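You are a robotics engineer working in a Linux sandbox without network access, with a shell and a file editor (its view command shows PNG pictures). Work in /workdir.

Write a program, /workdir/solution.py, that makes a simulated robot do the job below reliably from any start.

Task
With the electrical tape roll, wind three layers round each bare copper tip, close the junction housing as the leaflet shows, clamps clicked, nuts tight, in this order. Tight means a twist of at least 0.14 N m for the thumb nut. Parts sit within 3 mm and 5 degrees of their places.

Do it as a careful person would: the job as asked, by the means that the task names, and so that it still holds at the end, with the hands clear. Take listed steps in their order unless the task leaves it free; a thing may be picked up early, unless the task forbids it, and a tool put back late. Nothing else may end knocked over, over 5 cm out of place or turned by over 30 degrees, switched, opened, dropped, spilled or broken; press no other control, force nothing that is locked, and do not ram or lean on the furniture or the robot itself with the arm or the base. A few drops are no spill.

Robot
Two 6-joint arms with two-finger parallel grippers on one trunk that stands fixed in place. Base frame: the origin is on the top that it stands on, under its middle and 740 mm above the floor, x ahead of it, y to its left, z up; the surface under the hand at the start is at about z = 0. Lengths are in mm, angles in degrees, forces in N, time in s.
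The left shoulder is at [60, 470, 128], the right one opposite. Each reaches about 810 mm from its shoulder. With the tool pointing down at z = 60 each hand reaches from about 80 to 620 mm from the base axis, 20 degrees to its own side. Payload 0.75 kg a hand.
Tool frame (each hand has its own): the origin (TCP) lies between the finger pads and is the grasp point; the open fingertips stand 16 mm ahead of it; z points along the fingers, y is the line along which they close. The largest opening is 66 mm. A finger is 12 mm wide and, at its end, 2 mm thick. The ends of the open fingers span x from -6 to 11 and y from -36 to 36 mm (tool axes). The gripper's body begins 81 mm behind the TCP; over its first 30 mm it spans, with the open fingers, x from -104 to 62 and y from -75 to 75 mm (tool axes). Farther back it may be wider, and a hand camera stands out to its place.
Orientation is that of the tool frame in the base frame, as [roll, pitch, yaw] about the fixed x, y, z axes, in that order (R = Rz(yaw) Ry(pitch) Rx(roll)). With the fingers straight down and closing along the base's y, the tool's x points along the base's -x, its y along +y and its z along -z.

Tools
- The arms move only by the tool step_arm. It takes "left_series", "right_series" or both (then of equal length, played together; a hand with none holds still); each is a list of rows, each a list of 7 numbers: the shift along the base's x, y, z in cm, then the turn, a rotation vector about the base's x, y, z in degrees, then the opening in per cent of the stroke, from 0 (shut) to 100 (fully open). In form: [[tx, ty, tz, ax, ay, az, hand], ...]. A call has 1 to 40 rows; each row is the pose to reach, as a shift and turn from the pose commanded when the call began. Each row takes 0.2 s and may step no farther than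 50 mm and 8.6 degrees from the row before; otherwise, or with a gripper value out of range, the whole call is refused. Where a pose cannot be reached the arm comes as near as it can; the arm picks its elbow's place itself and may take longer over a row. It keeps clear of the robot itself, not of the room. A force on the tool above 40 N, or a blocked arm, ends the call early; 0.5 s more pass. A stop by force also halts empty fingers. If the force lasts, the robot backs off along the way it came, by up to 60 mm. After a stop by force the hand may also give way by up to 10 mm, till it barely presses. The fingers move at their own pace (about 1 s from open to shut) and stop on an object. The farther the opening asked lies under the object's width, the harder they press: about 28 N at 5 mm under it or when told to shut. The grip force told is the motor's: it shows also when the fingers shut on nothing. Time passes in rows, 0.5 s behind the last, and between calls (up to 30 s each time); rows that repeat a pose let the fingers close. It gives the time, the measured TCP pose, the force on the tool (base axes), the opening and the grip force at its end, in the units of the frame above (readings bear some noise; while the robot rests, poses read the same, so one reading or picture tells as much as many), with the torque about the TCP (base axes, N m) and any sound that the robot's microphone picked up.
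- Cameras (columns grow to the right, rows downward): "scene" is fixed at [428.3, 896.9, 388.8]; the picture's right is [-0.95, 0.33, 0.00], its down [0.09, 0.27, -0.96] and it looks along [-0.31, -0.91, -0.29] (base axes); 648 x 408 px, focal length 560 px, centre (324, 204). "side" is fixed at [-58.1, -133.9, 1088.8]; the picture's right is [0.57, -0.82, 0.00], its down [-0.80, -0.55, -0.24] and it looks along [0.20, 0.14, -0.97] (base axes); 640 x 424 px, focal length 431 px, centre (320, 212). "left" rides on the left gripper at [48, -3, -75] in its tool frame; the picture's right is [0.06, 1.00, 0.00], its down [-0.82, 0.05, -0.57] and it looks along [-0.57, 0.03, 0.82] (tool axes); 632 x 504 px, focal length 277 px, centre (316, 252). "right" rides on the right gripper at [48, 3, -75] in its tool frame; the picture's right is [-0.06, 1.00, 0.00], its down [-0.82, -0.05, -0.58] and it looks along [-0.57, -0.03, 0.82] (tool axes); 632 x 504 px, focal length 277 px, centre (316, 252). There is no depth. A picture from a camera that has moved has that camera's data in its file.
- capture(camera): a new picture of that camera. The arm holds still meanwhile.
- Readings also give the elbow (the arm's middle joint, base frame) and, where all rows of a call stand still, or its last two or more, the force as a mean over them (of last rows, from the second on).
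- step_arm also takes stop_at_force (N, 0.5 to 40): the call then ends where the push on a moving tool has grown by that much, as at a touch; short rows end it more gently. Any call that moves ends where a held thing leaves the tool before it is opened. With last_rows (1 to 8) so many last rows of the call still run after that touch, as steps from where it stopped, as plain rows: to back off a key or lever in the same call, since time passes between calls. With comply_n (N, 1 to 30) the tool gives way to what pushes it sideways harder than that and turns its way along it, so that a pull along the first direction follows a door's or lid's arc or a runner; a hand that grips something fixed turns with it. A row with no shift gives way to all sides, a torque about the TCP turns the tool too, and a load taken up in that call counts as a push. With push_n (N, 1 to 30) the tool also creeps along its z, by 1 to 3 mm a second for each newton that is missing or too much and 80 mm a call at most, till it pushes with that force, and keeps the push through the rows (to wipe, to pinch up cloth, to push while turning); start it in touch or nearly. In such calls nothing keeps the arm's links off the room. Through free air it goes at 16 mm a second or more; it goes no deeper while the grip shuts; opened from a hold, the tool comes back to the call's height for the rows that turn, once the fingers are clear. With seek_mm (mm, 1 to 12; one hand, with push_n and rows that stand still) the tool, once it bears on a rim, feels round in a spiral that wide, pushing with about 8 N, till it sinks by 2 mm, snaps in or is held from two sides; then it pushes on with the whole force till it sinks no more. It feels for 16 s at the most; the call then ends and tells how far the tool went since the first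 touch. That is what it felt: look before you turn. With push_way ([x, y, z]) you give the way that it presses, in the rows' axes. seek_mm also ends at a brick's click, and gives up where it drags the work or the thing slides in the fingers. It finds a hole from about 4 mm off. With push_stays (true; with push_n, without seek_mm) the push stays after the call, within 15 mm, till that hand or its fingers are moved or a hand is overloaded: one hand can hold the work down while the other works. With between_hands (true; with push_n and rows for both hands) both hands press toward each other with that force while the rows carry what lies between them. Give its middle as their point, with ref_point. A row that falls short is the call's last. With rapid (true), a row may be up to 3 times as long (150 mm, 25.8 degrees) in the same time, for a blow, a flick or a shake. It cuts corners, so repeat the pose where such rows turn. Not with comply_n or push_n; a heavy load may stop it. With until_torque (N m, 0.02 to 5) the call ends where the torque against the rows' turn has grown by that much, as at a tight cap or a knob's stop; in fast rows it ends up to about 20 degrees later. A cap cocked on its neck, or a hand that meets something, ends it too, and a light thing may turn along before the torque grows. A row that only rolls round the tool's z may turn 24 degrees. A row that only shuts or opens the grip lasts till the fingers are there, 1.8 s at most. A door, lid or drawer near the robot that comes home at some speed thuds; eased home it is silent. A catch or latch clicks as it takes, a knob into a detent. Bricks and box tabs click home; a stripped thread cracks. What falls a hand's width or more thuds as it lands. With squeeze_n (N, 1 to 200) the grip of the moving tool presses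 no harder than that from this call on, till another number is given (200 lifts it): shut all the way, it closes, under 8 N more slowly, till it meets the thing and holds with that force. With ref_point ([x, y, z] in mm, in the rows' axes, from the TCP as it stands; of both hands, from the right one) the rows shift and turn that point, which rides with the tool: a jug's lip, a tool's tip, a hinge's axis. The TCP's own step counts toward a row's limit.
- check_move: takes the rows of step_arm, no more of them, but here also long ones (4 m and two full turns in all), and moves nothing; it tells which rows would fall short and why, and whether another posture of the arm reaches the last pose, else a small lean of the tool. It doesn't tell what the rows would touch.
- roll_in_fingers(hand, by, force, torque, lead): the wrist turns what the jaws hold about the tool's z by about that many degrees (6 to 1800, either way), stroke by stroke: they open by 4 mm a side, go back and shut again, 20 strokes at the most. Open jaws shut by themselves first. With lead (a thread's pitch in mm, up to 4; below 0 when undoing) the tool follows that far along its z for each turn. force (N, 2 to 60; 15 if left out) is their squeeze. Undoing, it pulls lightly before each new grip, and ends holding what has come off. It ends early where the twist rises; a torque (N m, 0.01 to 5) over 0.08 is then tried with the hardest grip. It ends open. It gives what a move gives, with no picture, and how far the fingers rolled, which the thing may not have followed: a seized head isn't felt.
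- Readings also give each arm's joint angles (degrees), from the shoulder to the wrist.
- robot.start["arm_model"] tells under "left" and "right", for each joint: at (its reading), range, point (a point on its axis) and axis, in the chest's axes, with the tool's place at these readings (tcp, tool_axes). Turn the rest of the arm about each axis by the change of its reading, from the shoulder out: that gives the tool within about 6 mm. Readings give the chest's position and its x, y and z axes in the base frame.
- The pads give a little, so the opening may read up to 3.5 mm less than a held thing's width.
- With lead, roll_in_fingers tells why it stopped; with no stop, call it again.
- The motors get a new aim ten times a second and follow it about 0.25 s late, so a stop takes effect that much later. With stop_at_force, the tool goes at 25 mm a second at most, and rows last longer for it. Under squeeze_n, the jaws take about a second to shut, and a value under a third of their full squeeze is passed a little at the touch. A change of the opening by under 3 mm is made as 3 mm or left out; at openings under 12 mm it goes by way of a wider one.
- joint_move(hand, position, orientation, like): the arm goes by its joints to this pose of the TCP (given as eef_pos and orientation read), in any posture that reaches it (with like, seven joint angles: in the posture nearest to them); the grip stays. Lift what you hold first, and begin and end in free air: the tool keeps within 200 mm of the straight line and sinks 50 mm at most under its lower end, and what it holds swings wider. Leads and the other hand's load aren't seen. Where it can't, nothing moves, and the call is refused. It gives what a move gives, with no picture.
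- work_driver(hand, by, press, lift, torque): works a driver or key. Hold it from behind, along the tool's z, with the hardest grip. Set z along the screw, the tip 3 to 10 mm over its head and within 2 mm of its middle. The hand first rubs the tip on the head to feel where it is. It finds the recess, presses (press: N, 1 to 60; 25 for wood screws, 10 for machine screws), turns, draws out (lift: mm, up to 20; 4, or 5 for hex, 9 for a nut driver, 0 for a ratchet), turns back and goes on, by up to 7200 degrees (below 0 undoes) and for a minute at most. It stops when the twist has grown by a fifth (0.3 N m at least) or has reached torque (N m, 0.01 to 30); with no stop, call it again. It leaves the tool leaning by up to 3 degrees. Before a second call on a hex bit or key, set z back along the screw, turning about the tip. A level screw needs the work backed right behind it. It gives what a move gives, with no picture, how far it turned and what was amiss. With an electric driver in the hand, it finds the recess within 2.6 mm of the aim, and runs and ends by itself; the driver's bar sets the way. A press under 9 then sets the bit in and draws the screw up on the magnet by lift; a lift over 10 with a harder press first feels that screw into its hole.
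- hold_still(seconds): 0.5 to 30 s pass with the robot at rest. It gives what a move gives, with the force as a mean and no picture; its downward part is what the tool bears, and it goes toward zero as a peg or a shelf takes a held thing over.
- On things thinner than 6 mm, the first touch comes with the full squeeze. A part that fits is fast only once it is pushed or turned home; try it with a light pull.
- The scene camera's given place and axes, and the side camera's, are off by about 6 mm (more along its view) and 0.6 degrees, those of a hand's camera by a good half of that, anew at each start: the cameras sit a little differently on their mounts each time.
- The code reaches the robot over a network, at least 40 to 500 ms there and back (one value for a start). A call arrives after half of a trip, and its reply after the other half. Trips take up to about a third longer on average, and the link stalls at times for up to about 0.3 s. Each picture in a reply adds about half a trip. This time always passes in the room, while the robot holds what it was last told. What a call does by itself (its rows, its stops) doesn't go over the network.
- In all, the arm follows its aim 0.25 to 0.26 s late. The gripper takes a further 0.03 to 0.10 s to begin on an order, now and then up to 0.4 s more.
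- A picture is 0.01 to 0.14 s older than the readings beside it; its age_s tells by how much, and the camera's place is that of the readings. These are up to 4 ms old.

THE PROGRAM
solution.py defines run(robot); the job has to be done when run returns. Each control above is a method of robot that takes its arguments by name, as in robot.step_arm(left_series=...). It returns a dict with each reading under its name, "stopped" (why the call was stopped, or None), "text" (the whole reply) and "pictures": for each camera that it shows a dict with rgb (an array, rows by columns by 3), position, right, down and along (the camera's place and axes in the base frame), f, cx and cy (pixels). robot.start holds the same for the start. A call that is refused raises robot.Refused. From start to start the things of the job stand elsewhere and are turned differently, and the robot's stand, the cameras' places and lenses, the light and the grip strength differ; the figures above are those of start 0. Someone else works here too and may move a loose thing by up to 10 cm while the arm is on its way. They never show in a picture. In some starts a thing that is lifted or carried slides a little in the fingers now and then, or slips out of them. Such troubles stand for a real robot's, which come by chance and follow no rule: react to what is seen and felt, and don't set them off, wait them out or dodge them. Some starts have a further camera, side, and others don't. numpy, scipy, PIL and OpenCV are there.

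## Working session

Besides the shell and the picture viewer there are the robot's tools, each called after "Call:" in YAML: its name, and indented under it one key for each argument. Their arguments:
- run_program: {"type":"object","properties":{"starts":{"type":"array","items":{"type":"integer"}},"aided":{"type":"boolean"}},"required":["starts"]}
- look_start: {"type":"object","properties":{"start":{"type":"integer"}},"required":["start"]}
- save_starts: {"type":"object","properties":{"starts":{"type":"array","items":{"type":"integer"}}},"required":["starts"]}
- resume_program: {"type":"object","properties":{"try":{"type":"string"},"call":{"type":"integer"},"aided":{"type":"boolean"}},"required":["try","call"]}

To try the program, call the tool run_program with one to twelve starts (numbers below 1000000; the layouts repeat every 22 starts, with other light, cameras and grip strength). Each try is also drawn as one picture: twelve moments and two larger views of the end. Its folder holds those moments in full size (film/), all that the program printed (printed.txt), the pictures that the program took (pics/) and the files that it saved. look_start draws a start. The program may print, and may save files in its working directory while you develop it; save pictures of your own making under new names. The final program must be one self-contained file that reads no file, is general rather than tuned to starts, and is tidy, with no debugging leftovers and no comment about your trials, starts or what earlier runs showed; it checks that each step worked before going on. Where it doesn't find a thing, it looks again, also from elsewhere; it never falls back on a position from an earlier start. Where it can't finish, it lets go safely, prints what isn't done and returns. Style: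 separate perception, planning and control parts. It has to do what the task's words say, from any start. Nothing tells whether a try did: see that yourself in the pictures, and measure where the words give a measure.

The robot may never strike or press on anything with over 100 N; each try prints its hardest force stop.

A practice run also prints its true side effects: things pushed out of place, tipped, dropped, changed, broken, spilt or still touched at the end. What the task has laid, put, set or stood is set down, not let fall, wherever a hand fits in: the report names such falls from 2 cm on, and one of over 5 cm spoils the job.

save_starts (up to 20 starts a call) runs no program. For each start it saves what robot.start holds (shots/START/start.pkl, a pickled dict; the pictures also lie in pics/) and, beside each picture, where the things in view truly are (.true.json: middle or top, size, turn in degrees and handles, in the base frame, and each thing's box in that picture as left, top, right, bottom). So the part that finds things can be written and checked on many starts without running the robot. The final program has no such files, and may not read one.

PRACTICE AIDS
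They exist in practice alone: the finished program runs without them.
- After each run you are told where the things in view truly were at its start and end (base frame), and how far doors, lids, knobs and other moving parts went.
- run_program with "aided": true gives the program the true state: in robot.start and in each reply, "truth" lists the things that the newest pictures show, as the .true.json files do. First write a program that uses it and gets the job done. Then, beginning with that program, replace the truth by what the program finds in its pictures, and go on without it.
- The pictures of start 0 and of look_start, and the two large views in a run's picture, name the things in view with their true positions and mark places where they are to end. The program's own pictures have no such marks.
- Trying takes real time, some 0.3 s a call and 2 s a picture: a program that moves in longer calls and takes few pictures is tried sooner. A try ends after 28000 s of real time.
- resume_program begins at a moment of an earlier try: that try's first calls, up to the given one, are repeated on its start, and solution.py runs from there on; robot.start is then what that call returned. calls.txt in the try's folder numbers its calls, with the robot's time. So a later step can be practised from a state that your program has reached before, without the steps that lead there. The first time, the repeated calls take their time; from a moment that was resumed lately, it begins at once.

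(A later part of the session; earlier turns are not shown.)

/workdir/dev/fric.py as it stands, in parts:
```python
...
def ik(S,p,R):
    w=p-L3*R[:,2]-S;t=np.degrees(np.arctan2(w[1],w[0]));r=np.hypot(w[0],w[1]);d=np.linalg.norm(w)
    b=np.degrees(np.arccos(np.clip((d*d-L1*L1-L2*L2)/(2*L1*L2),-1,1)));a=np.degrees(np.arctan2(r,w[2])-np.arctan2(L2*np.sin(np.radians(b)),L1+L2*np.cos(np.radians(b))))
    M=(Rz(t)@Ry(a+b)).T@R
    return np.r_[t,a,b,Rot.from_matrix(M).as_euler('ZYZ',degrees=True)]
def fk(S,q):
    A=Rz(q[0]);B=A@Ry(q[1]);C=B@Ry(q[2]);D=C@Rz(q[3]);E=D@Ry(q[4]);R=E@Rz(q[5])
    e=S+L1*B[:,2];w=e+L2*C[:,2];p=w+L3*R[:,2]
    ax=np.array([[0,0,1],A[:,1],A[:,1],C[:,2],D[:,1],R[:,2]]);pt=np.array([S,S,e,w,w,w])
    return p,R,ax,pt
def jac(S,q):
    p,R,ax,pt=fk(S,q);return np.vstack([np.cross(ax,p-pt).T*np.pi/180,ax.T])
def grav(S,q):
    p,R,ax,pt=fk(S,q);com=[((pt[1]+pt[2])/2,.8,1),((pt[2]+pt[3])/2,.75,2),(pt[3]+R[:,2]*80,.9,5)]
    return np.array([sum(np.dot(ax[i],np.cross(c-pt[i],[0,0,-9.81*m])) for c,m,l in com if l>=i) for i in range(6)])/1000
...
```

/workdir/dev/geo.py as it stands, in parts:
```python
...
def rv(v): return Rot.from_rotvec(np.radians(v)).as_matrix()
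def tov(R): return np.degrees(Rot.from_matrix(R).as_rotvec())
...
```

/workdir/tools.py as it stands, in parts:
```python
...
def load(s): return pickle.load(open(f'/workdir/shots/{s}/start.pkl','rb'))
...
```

View /workdir/start0/pics/000_scene.png

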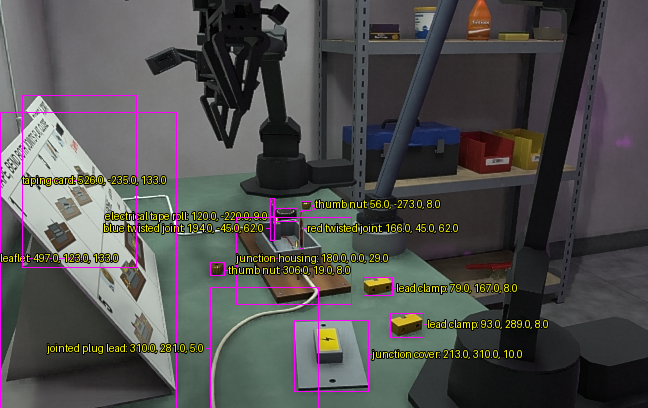

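```bash
cd /workdir; cat > /tmp/a.py <<'E'
import sys; sys.path.insert(0,'dev')
from fric import *
for s,hand,sg in((4,'left',1),(0,'right',-1)):
    MV,hy,am=pickle.load(open(f'runs/005_start{s}/mv.pkl','rb'))
    S=np.array([60,470*sg,128.]);prev=None;k=0
    for m in MV:
        if isinstance(m,str) or m[0]!=hand: continue
        h,p,R,rd=m;pm=np.array(rd[h+'_eef_pos']);Rm=Rot.from_euler('xyz',rd[h+'_orientation'],degrees=True).as_matrix()
        q=ik(S,pm,Rm);qc=ik(S,p,R)
        k+=1
        if k<42: print(k,np.round(p),np.round(pm-p,1),np.round(tov(Rm@R.T),1),np.round(tov(R.T@Rm),1),np.round(q-qc,1),np.round(q-prev) if prev is not None else '')
        prev=q
E
python /tmp/a.py; head -c 1500 runs/005_start4/calls.txt; cat runs/005_start4/printed.txt | head
```

```text
1 [230. 330. 220.] [ 0.3 -1.3  2.2] [-0.  -0.   0.1] [ 0.  -0.  -0.1] [-0.2  0.2 -0.6 -0.   0.4 -0.3] 
2 [150. 300. 130.] [0.  1.6 6.8] [-0.7 -1.   0.4] [ 0.8 -1.  -0.2] [ 0.1 -1.7 -0.2  0.2  0.6 -0.6] [ -7.   5.  15. -14.  -7.  -4.]
3 [150. 300. 130.] [0.  1.5 6.7] [-0.7 -1.   0.4] [ 0.8 -1.  -0.2] [ 0.1 -1.7 -0.2  0.2  0.6 -0.6] [-0.  0.  0. -0. -0. -0.]
4 [150. 300. 130.] [-0.4  1.1  6.1] [-0.6 -0.9  0.5] [ 0.7 -0.9 -0.3] [-0.  -1.6 -0.2  0.2  0.5 -0.7] [-0.  0.  0. -0. -0. -0.]
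5 [150. 300. 130.] [-0.4  1.2  6.1] [-0.5 -0.9  0.5] [ 0.6 -0.9 -0.3] [-0.1 -1.5 -0.2  0.2  0.6 -0.8] [-0.  0. -0.  0.  0. -0.]
6 [150. 300. 130.] [-0.5  1.2  6.1] [-0.5 -0.9  0.5] [ 0.6 -0.9 -0.3] [-0.1 -1.5 -0.2  0.2  0.6 -0.8] [-0. -0.  0. -0. -0. -0.]
7 [150. 300. 130.] [-0.5  1.3  6.1] [-0.5 -0.9  0.5] [ 0.6 -0.9 -0.3] [-0.1 -1.5 -0.2  0.2  0.6 -0.8] [ 0. -0.  0.  0.  0.  0.]
8 [200. 280. 200.] [-2.5  3.2 -3.2] [ 0.6  0.4 -0.1] [-0.6  0.4  0.1] [-0.1 -0.2  0.8  0.   0.2  0. ] [ -7.  -2. -13.  14.   2. -10.]
9 [231. -12. 215.] [ 0.8 14.5 -4.2] [ 0.3 -0.4  2.4] [ 0.3 -0.5 -2.4] [ 0.7 -4.1  7.6  1.1 -3.7 -0.2] [ -10.   72. -100.  -18.   40.   20.]
10 [200. -45. 183.] [20.2 38.1 19. ] [-0.4  5.2 12. ] [  7.1   2.3 -10.7] [ 5.9 -5.9  6.9 -7.4 -1.  -9.1] [-2.  1. -1.  3. -1.  3.]
11 [170.  10. 211.] [21.9 38.  13.3] [-4.7  3.8 10.1] [  5.6   2.  -10.1] [ 6.1 -9.5 11.9 -4.7 -6.1 -3.7] [ -2. -38.  58.   7. -39. -37.]
12 [152.  37. 177.] [21.8 37.6 15.2] [-3.3  8.9  8.6] [  6.5   2.6 -10.7] [ 8.3 -6.9  6.  -9.8 -0.2  1.2] [ -3. -11.  21.   4. -19.  38.]
13 [130.  61. 237.] [21.2 40.6  9.9] [-6.3  3.4  8.8] [ 5.5  2.  -9.7] [  6.  -10.4  11.2  -4.   -6.2  -3.7] [ -6.  -2.  -8.   9.  17. -46.]
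14 [182.  60. 158.] [18.2 39.4 23.1] [-5.6  3.6 10.1] [  6.6   1.  -10. ] [ 6.9 -9.4  8.7 -5.4 -3.4 -1.9] [ 14.   4.   8. -14. -11.  19.]
15 [130.  68. 227.] [21.4 39.1 13.4] [-4.4  7.6  8.4] [  5.9   3.  -10.2] [ 7.8 -8.2  6.7 -7.9 -1.8 -0.8] [-14.  -8.  -2.  15.   5.  11.]
16 [130. -41. 203.] [22.  41.3 16.1] [-8.8 -0.6  7.3] [ 6.   1.  -9.7] [  2.6 -16.6  24.7  -0.4 -14.5  -9.7] [ -8.  26. -30.  13.  12. -58.]
17 [203.  20. 158.] [17.6 40.7 18.8] [-2.7  2.9 11.8] [  6.4   1.8 -10.5] [  6.1 -10.   13.1  -4.6  -5.3  -4.8] [ 23.   2.   4. -31.   7.  56.]
18 [167.  28. 158.] [22.  38.  13.5] [-3.6  5.5 10.7] [  6.4   2.6 -10.4] [ 7.  -7.9  9.1 -6.4 -3.1 -3.2] [ -9.  -8.  12.  11. -12.  10.]
19 [207.   1. 206.] [18.9 41.  17.9] [-2.8  4.4 10.7] [ 6.2  1.8 -9.9] [  6.4 -10.   13.5  -5.1  -5.3  -3.5] [ 11.   6. -16. -17.   9. -14.]
20 [146. -15. 211.] [21.  38.1 17.8] [ 1.1  4.8 12. ] [  7.7   1.9 -10.3] [ 5.6 -7.3  9.5 -6.6  1.  -8.5] [-18.  15. -25.  26.  24.  65.]
21 [138. 133. 227.] [16.8 37.1 20.7] [-1.1 10.4  6.7] [ 7.5  2.3 -9.6] [ 11.4  -5.    0.1 -12.    6.5   5.2] [ 11. -54.  69. -13. -46. -15.]
22 [149. 107. 225.] [16.8 40.8 18.7] [-1.   9.3  7.9] [ 7.4  2.3 -9.5] [ 9.7 -5.5  2.1 -9.5  5.   1.8] [ -0.  10. -10.   1.   8.  -2.]
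23 [153.  31. 183.] [19.1 42.  18.6] [ 0.7  8.  10.4] [  7.8   2.4 -10.3] [ 7.1 -5.5  3.7 -7.7  4.3 -2.5] [ -6.  21. -18.   7.   7.   9.]
24 [147.  47. 211.] [19.9 41.9 19. ] [ 2.4  6.4 11.6] [  8.1   2.3 -10.4] [ 6.7 -4.1  1.8 -6.2  6.4 -4.2] [-2.  1. -6.  4. 11. 15.]
25 [147.  47. 150.] [20.9 39.8 24.3] [ 1.7  6.2 10.9] [ 7.7  1.6 -9.9] [ 6.7 -4.8  1.8 -6.2  6.1 -2.4] [  0.   0.  10.   0. -11.  -0.]
26 [260. 200. 150.] [19.4 39.1 20.4] [-1.3 10.3  7.7] [  7.8   2.3 -10.1] [12.7 -0.3 -3.7 -9.  11.5  5.6] [ 39. -23.  30. -21. -19.   8.]
27 [260. 200.  90.] [18.5 39.4 26.1] [-2.   9.6  8.2] [  7.2   1.4 -10.5] [12.6 -2.5 -2.8 -9.4 12.   6.7] [ -0.   3.   8.  -1. -12.   3.]
28 [100. 210.  90.] [19.7 41.3 26. ] [-3.5  9.   7.7] [ 7.2  1.5 -9.9] [ 15.5 -11.8   3.2 -14.6   6.7  14.6] [-33. -23.  19.  11.  -4. -47.]
29 [100. 210.  90.] [19.7 41.3 26.2] [-3.5  8.9  7.7] [ 7.2  1.4 -9.9] [ 15.5 -11.9   3.2 -14.5   6.7  14.5] [-0. -0.  0.  0. -0. -0.]
30 [180. 210.  90.] [14.1 43.6 22.2] [ 1.9 12.4  3.7] [  8.1   1.9 -10.2] [17.3 -2.  -3.7  1.  22.1  0.8] [ 38.   8.   1. -35.   1.  89.]
31 [180. 210.  70.] [17.5 41.4 25.2] [ 1.2 11.9  3.7] [ 7.6  1.2 -9.9] [17.5 -2.6 -3.9  4.4 22.1 -1.9] [ 0.  3.  2. -3. -4.  5.]
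32 [120. 190.  70.] [17.9 44.7 21.5] [-6.   1.2 10. ] [  6.    1.2 -10. ] [  8.4 -13.1   8.6  -3.3  -0.9   0.2] [ -36.    3.   -9.   41.    5. -155.]
33 [120. 190. 100.] [18.2 43.3 16.4] [-5.3  1.3 10. ] [  5.3   1.3 -10. ] [  8.4 -11.7   7.9  -3.1  -0.9  -0.3] [-0. -2. -4.  0.  6. -0.]
34 [180.  90. 100.] [15.9 42.7 19.8] [ 2.2  7.7 10.6] [  7.7   2.2 -10.6] [ 8.  -4.5  2.6 -6.7  6.8 -0.6] [  5.  27. -30.  -4.  13.  95.]
35 [180.  90.  70.] [18.1 39.9 23.9] [ 1.5  7.3 10.3] [  7.3   1.5 -10.3] [ 8.  -4.9  2.4 -6.7  6.6  0.2] [ 0.  2.  3.  0. -5.  1.]
36 [180. 100.  80.] [18.2 39.3 18.4] [ 2.3  7.7 10.4] [  7.7   2.3 -10.4] [ 8.3 -3.7  1.7 -6.7  7.   0.3] [ 1. -1.  1. -0.  1.  1.]
37 [182. 100.  80.] [16.8 39.6 18.3] [ 2.3  7.7 10.4] [  7.7   2.3 -10.4] [ 8.1 -3.8  1.9 -6.7  7.   0.1] [ 0.  0.  0.  0. -0.  0.]
38 [184. 100.  80.] [16.7 40.7 18.3] [ 2.3  7.7 10.4] [  7.7   2.3 -10.4] [ 8.1 -3.9  2.1 -6.7  7.   0.2] [ 0. -0.  0.  0.  0.  0.]
39 [186. 100.  80.] [16.3 41.5 18.1] [ 2.4  7.9 10.4] [  7.9   2.4 -10.4] [ 8.2 -3.9  2.2 -6.7  7.1  0.2] [ 0.  0. -0. -0.  0.  0.]
40 [188. 100.  80.] [15.7 42.  18.2] [ 2.4  7.9 10.3] [  7.9   2.4 -10.3] [ 8.1 -4.   2.2 -6.7  7.1  0.2] [ 0.  0. -0.  0.  0.  0.]
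41 [190. 100.  80.] [15.2 42.9 18.5] [ 2.4  7.9 10.3] [  7.9   2.4 -10.3] [ 8.1 -4.2  2.4 -6.7  7.1  0.2] [ 0. -0. -0.  0.  0.  0.]
1 [ 230. -330.  220.] [-0.9  2.2  7.4] [ 0.9 -0.5  0. ] [-0.9 -0.5 -0. ] [ 0.3 -0.5 -1.   0.4  0.6  0.3] 
2 [ 150. -300.  130.] [ 0.5 -2.5  9.2] [ 1.2 -0.8 -0.7] [-1.4 -0.8  0.3] [-0.9 -2.2 -0.3  0.2  1.   0. ] [ 6.  5. 16. 14. -7.  4.]
3 [ 150. -300.  130.] [ 0.5 -2.5  9.1] [ 1.2 -0.8 -0.7] [-1.4 -0.8  0.3] [-0.9 -2.2 -0.3  0.2  1.   0. ] [ 0.  0.  0.  0. -0. -0.]
4 [ 150. -300.  130.] [ 0.8 -2.4  8.5] [ 1.  -0.7 -0.8] [-1.2 -0.7  0.4] [-0.9 -1.9 -0.3  0.1  1.   0.1] [ 0.  0. -0. -0.  0.  0.]
5 [ 150. -300.  130.] [ 0.  -1.9  8.3] [ 0.9 -0.6 -0.8] [-1.2 -0.6  0.5] [-0.7 -1.9 -0.3  0.2  1.   0.4] [ 0.  0.  0.  0. -0.  0.]
6 [ 150. -300.  130.] [ 0.  -1.8  8.3] [ 0.9 -0.7 -0.8] [-1.2 -0.7  0.5] [-0.6 -1.9 -0.3  0.2  1.   0.5] [ 0. -0.  0. -0. -0.  0.]
7 [ 150. -300.  130.] [ 0.1 -1.7  8.2] [ 1.  -0.7 -0.9] [-1.3 -0.7  0.5] [-0.6 -1.9 -0.3  0.2  0.9  0.4] [-0. -0.  0.  0. -0. -0.]
8 [ 200. -280.  200.] [-1.8 -2.8  3.5] [ 0.1  0.5 -0.1] [-0.1  0.5  0.1] [-0.4 -0.6 -0.2  0.5  1.  -0.4] [  7.  -2. -14. -14.   3.  10.]
9 [ 153. -118.  173.] [-1.7 -5.3  4.5] [-0.   0.4 -0.6] [-0.   0.3  0.7] [-0.1 -1.1  0.3  0.3  0.9  0.4] [ 24.  17. -10.  -5. -18.   1.]
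10 [154. -25. 169.] [ 0.4 -3.8  2.5] [-0.7  1.7 -1.1] [-2.   0.5  0.6] [-0.8  0.  -0.6  1.6  1.5 -0.1] [  5.  33. -43.  -6.  32. -75.]
11 [142. -48. 158.] [ 1.2 -0.6 -0.2] [-0.2  0.1  0.2] [ 0.1  0.1 -0.3] [-0.2  0.  -0.   0.1  0.1 -0.5] [  2. -14.  24.  -3. -23.  88.]
12 [ 150. -139.  193.] [-2.8 -0.5  4. ] [-0.   1.   0.3] [-0.8  0.6 -0. ] [-0.2 -0.2 -0.6  1.1  1.1 -0.7] [ -9. -25.  23.  11. -11. -47.]
13 [ 169. -121.  202.] [-4.  -3.6  2.3] [0.1 0.1 0.6] [-0.2  0.1 -0.6] [ 0.3 -1.   0.7  0.2  0.2 -0.3] [ -5.   8. -10.   6.  10.  23.]
14 [149. -44. 229.] [ 0.5 -3.9  2.3] [-0.1  1.4 -0.5] [-1.2  0.7  0.4] [-0.7 -0.5  0.2  1.3  0.6 -0.2] [ 10.  22. -35. -10.  24. -30.]
15 [ 136. -160.  228.] [-0.7  1.1  5.3] [-0.   1.4  0.2] [-1.4  0.4  0.2] [-0.8  0.3 -1.4  1.8  1.3 -1.3] [ -1. -36.  43.  -0. -28. -10.]
16 [176. -91. 206.] [-3.4 -4.6  3. ] [-0.7  1.8 -0.2] [-1.8  0.7  0.4] [-0.5 -0.3 -0.3  1.5  1.8 -0.3] [ -7.  22. -20.   7.  11. -25.]
17 [210. -53. 167.] [-3.3 -3.6  2.6] [0.  0.3 0. ] [-0.2  0.2 -0. ] [ 0.1 -1.   1.1  0.3 -0.   0.1] [ -8.  19. -18.  11.  12.  52.]
18 [132. -90. 185.] [ 1.4 -0.2  2.8] [-0.3  1.2  0.5] [-1.   0.8 -0.4] [-0.9  0.  -0.8  1.6  0.8 -2. ] [ 20. -24.  29. -24. -25.  -6.]
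19 [ 212. -105.  210.] [-2.3 -3.9  3.5] [-0.2  1.6 -0.1] [-1.5  0.7  0.2] [-0.6 -0.3 -0.   1.3  1.3 -0.3] [-24.  11. -19.  24.  25. -34.]
20 [182. -92. 202.] [ 1.7 -0.3  1.2] [ 0.1  0.  -0.3] [-0.1 -0.   0.3] [-0.3 -0.  -0.2  0.1  0.2  0.1] [  6.  -6.  10.  -3. -15.  63.]
21 [165. -70. 157.] [ 1.2 -0.9  7.5] [-0.1  1.9 -0.4] [-1.9 -0.2  0.4] [-1.1 -0.1 -1.5  2.   1.9 -1.3] [ 10.   7.  -2. -13.  -1. -77.]
22 [141. -58. 198.] [ 1.  -3.5 -4.6] [-1.  -0.   0.2] [ 1.   0.1 -0.3] [-0.1  0.1  0.7 -0.1  0.2 -0.4] [ 4. -3. -1. -2. -1. 95.]
23 [150.  -4. 221.] [-3.  -1.2  3.3] [-0.2 -1.1  0.6] [-0.2 -1.1 -0.5] [ 0.8 -0.3 -0.  -1.1  0.3 -0. ] [ -0.  23. -40.   2.  30.  21.]
24 [133. -92. 177.] [ 2.5 -0.2  2. ] [ 0.1 -0.1 -0.2] [-0.  -0.1  0.2] [-0.3 -0.1 -0.2 -0.1  0.2 -0.2] [  4. -25.  46.  -8. -28. -22.]
25 [133. -92. 150.] [ 1.1 -0.8  8.9] [ 0.9 -0.2  0.2] [-0.9 -0.4  0. ] [-0.1 -1.1 -0.2 -0.1  0.4 -0.4] [ 0.  0.  4. -0. -5.  1.]
26 [ 260. -250.  150.] [-1.4 -1.4  6.4] [0.8 1.6 0.5] [-1.8 -0.2 -0. ] [-1.4 -0.3 -1.   2.1  2.2 -2.2] [ -44.  -22.   25.   23.  -13. -107.]
27 [ 260. -250.   90.] [-1.  -1.9  9.3] [1.  1.4 0.6] [-1.8 -0.5 -0.2] [-1.6 -1.1 -0.9  2.5  2.7 -3.1] [ -0.   4.   8.   2. -12.  -3.]
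28 [ 100. -260.   90.] [ 0.7 -2.1  9.6] [0.7 0.7 0.2] [-1.  -0.2  0.1] [-1.3 -2.  -0.7  1.7  2.  -2.5] [ 42. -19.  14. -18.   3.  63.]
29 [ 100. -260.   90.] [ 0.7 -2.1  9.6] [0.7 0.7 0.2] [-1.  -0.2  0.1] [-1.3 -2.  -0.7  1.7  2.  -2.5] [0. 0. 0. 0. 0. 0.]
30 [ 180. -260.   90.] [-3.5 -1.1  8.6] [-0.1  1.6  1.1] [-1.9  0.1  0. ] [-0.9 -0.9 -1.4 -1.1  4.1  1.1] [ -46.    2.    5.   48.   -7. -106.]
31 [ 180. -260.   70.] [-1.7  0.3 10.9] [0.3 1.3 1.2] [-1.8 -0.3 -0.2] [-1.2 -1.2 -1.7 -1.9  4.4  1.6] [-0.  3.  2.  5. -4. -6.]
32 [ 120. -240.   70.] [-0.4 -7.   6.4] [ 0.4 -0.5  0. ] [-0.4 -0.5 -0. ] [-0.  -2.5  0.8 -0.5  1.1  0.2] [ 38.  11. -16. -46.  16. 161.]
33 [ 120. -240.  100.] [-0.7 -6.7  3.1] [-0.3 -0.3 -0.1] [ 0.3 -0.3  0.1] [ 0.1 -1.5  0.6 -0.4  1.1  0.3] [ 0. -2. -4.  0.  7.  0.]
34 [ 180. -140.  100.] [-3.1 -5.1  4. ] [-0.4  1.7 -0.3] [-1.7  0.4  0.3] [-0.6 -0.7  0.1  1.6  1.6 -1. ] [ -6.  21. -23.   2.   2. -97.]
35 [ 180. -140.   70.] [-1.2 -0.5  9.4] [ 0.2  1.4 -0.2] [-1.4 -0.2  0.2] [-0.6 -0.8 -0.9  1.6  2.1 -1.2] [ 0.  3.  2. -0. -5. -0.]
36 [ 180. -150.   80.] [-2.   0.2  3.6] [-0.6  1.8 -0. ] [-1.8  0.6  0. ] [-0.5  0.3 -1.1  1.6  2.1 -1.3] [-0. -1.  1.  0.  1. -1.]
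37 [ 182. -150.   80.] [-1.9 -0.8  3.6] [-0.6  1.8 -0. ] [-1.8  0.6  0. ] [-0.6  0.2 -1.   1.6  2.  -1.3] [-0. -0.  0. -0.  0. -0.]
38 [ 184. -150.   80.] [-3.  -1.3  3.5] [-0.6  1.8 -0. ] [-1.8  0.6  0. ] [-0.5  0.  -0.8  1.6  2.  -1.2] [-0. -0.  0. -0. -0. -0.]
39 [ 186. -150.   80.] [-2.7 -1.9  3.6] [-0.6  1.8 -0.1] [-1.8  0.6  0.1] [-0.5 -0.1 -0.7  1.6  2.  -1.2] [-0.  0. -0. -0.  0. -0.]
40 [ 188. -150.   80.] [-3.1 -3.1  3.6] [-0.7  1.8 -0.1] [-1.8  0.7  0.1] [-0.5 -0.2 -0.5  1.6  2.  -1.1] [-0. -0.  0. -0.  0. -0.]
41 [ 190. -150.   80.] [-4.1 -3.4  3.6] [-0.7  1.8 -0. ] [-1.8  0.7  0. ] [-0.4 -0.3 -0.3  1.6  2.  -1.1] [-0.  0. -0. -0.  0. -0.]
1 2.7 s step_arm
2 4.7 s step_arm
3 6.8 s step_arm
4 9.0 s step_arm
5 9.3 s capture
6 11.9 s step_arm
7 12.2 s capture
8 15.0 s step_arm
9 15.4 s capture
10 17.9 s step_arm
11 18.3 s capture
12 20.9 s step_arm
13 21.2 s capture
14 23.0 s step_arm
15 25.9 s step_arm
16 26.2 s capture
17 27.4 s step_arm
18 27.7 s capture
19 30.1 s step_arm
20 30.4 s capture
21 32.8 s step_arm
22 33.1 s capture
23 35.3 s step_arm
24 35.6 s capture
25 37.6 s step_arm
26 38.0 s capture
27 40.1 s step_arm
28 40.4 s capture
29 43.0 s step_arm
30 43.4 s capture
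31 46.1 s step_arm
32 46.4 s capture
33 48.2 s step_arm
34 48.5 s capture
35 50.5 s step_arm
36 50.8 s capture
37 54.3 s step_arm
38 54.6 s capture
39 57.0 s step_arm
40 57.3 s capture
41 58.9 s step_arm
42 59.2 s capture
43 61.0 s step_arm
44 61.3 s capture
45 63.1 s step_arm
46 63.4 s capture
47 65.2 s step_arm
48 67.7 s step_arm
49 69.2 s step_arm
50 69.5 s capture
51 71.9 s step_arm
52 73.1 s step_arm
53 73.4 s capture
54 75.6 s step_arm
55 76.8 s step_arm
56 77.1 s capture
57 80.7 s step_arm
58 81.9 s step_arm
59 82.2 s capture
60 85.8 s step_arm
61 87.1 s step_arm
62 87.4 s capture
63 88.8 s step_arm
64 89.8 s step_arm
65 90.8 s step_arm
66 91.8 s step_arm
67 92.8 s step_arm
68 93.9 s step_arm
69 94.9 s step_arm
70 95.9 s step_arm
71 96.9 s step_arm
72 98.0 s step_arm
73 99.0 s step_arm
74 100.0 s step_arm
75 101.0 s step_arm
76 102.0 s step_arm
77 103.0 s step_arm
78 104.0 s step_arm
79 105.1 s step_arm
80 106.1 s step_arm
81 107.1 s st
```

```bash
cd /workdir; cat > /tmp/a.py <<'E'
import sys; sys.path.insert(0,'dev')
from fric import *
for s in (0,4,9):
  for hand,sg in(('left',1),('right',-1)):
    MV,hy,am=pickle.load(open(f'runs/005_start{s}/mv.pkl','rb'))
    S=np.array([60,470*sg,128.]);D=[]
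    for m in MV:
        if isinstance(m,str) or m[0]!=hand: continue
        h,p,R,rd=m;pm=np.array(rd[h+'_eef_pos']);Rm=Rot.from_euler('xyz',rd[h+'_orientation'],degrees=True).as_matrix()
        q=ik(S,pm,Rm);J=jac(S,q)
        tau=J.T@np.r_[np.array(rd[h+'_ft_force'])/1000*180/np.pi,rd[h+'_moment']]
        D.append((p,R,q,tau,grav(S,q),np.linalg.norm(pm-p)))
    bad=[i for i,d in enumerate(D) if d[5]>14.5 or np.abs(ik(S,d[0],d[1])-d[2]).max()>7]
    if bad: D=D[bad[0]+2:] if bad[0]<20 else D[:bad[0]]
    Q=np.array([d[2] for d in D]);T=np.array([d[3] for d in D]);G=np.array([d[4] for d in D])
    def lag(x): return np.array([ik(S,d[0]+x[:3],d[1]@rv(x[3:6]))-d[2] for d in D])
    def res(x): return np.r_[(lag(x)+T*x[6:12]-G*x[12:18]).ravel(),x[12:18]*.3]
    x0=np.zeros(18);x0[:3]=(np.array([fk(S,d[2])[0]-d[0] for d in D])).mean(0);x0[3:6]=np.mean([tov(d[1].T@fk(S,d[2])[1]) for d in D],0)
    x=least_squares(res,x0,loss='soft_l1',f_scale=.1).x;r=res(x)[:-6].reshape(-1,6)
    print(s,hand,len(D),bad[:1],'off',np.round(x[:6],1),'deg/Nm',np.round(x[6:12],2),'g',np.round(x[12:],2),'\n    res',np.round(1.48*np.median(np.abs(r),0),3))
    l=lag(x);dq=np.diff(Q,axis=0)
    for i in range(6):
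        o=[]
        for sgn in(1,-1):
            k=dq[:,i]*sgn>.25;big=np.abs(dq).max(1)>8
            o.append('%+.2f±%.2f(%d) big %+.2f±%.2f'%(np.median(l[1:][k&~big,i]),np.std(l[1:][k&~big,i]),(k&~big).sum(),np.median(l[1:][k&big,i]),np.std(l[1:][k&big,i])))
        if s==0: print('    j',i,o, np.round(np.median(G[:,i]),2))
E
python /tmp/a.py 2>/dev/null
```

```text
0 left 92 [] off [-0.8  0.7  5.1  0.6 -0.8 -0.1] deg/Nm [ 0.76  0.44  0.3  -0.07 -0.05  3.73] g [ 0.   -0.15 -0.15 -1.51 -0.37  0.  ] 
    res [0.279 0.506 0.204 0.08  0.168 0.171]
    j 0 ['+0.30±0.09(9) big +0.26±0.10', '-0.34±0.06(8) big -0.29±0.17'] 0.0
    j 1 ['-0.25±0.14(10) big -0.19±0.29', '-1.34±0.13(12) big -0.95±0.56'] 4.83
    j 2 ['+0.04±0.14(15) big -0.10±0.31', '-1.00±0.08(9) big -0.92±0.36'] 3.27
    j 3 ['+nan±nan(0) big +0.20±0.19', '-0.28±0.23(2) big -0.24±0.15'] 0.01
    j 4 ['+0.20±0.13(13) big +0.07±0.17', '-0.12±0.10(10) big -0.15±0.31'] -0.01
    j 5 ['+0.33±0.18(12) big +0.31±0.21', '-0.36±0.07(8) big -0.56±0.29'] -0.0
0 right 92 [] off [-0.   0.  11.  -1.3 -0.6  0.1] deg/Nm [ 0.92  0.31  0.34 -0.01 -0.11  4.21] g [ 0.   -0.1  -0.2  -1.17 -1.09  0.  ] 
    res [0.27  0.523 0.164 0.066 0.139 0.132]
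    j 0 ['+0.46±0.08(7) big +0.23±0.14', '-0.32±0.05(9) big -0.42±0.25'] 0.0
    j 1 ['-0.07±0.07(11) big -0.06±0.17', '-1.18±0.20(11) big -0.94±0.40'] 4.83
    j 2 ['-0.04±0.09(16) big -0.23±0.17', '-1.21±0.09(14) big -1.23±0.40'] 3.31
    j 3 ['+0.54±0.00(1) big +0.19±0.35', '-0.05±0.00(1) big -0.06±0.19'] -0.02
    j 4 ['+0.12±0.11(13) big +0.15±0.22', '-0.27±0.09(11) big -0.07±0.21'] -0.02
    j 5 ['+0.36±0.13(9) big +0.23±0.31', '-0.25±0.09(11) big -0.21±0.56'] 0.0
4 left 82 [8] off [ 18.4  40.1  26.3   7.3   1.1 -10.1] deg/Nm [ 0.52  0.41  0.27  0.2  -0.05  3.99] g [-0.   -0.18 -0.09 -0.69 -1.17  0.  ] 
    res [0.265 0.612 0.161 0.077 0.138 0.209]
4 right 92 [] off [-0.7 -1.6  8.3 -1.1 -0.7  0.1] deg/Nm [ 0.72  0.34  0.32 -0.02  0.    3.5 ] g [ 0.   -0.12 -0.11 -1.35 -0.72  0.  ] 
    res [0.23  0.553 0.2   0.082 0.162 0.19 ]
9 left 92 [] off [ 0.2 -0.4  4.2  0.2 -0.9  0.1] deg/Nm [ 0.35  0.28  0.3  -0.   -0.07  4.18] g [ 0.   -0.12 -0.17 -0.73 -0.98  0.  ] 
    res [0.222 0.526 0.224 0.061 0.13  0.157]
9 right 92 [] off [ 1.5 -1.1  6.2  0.  -1.1  0.1] deg/Nm [ 0.85  0.35  0.31 -0.13 -0.08  4.92] g [ 0.   -0.19 -0.09 -1.52  0.01  0.  ] 
    res [0.329 0.531 0.183 0.077 0.145 0.174]
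```

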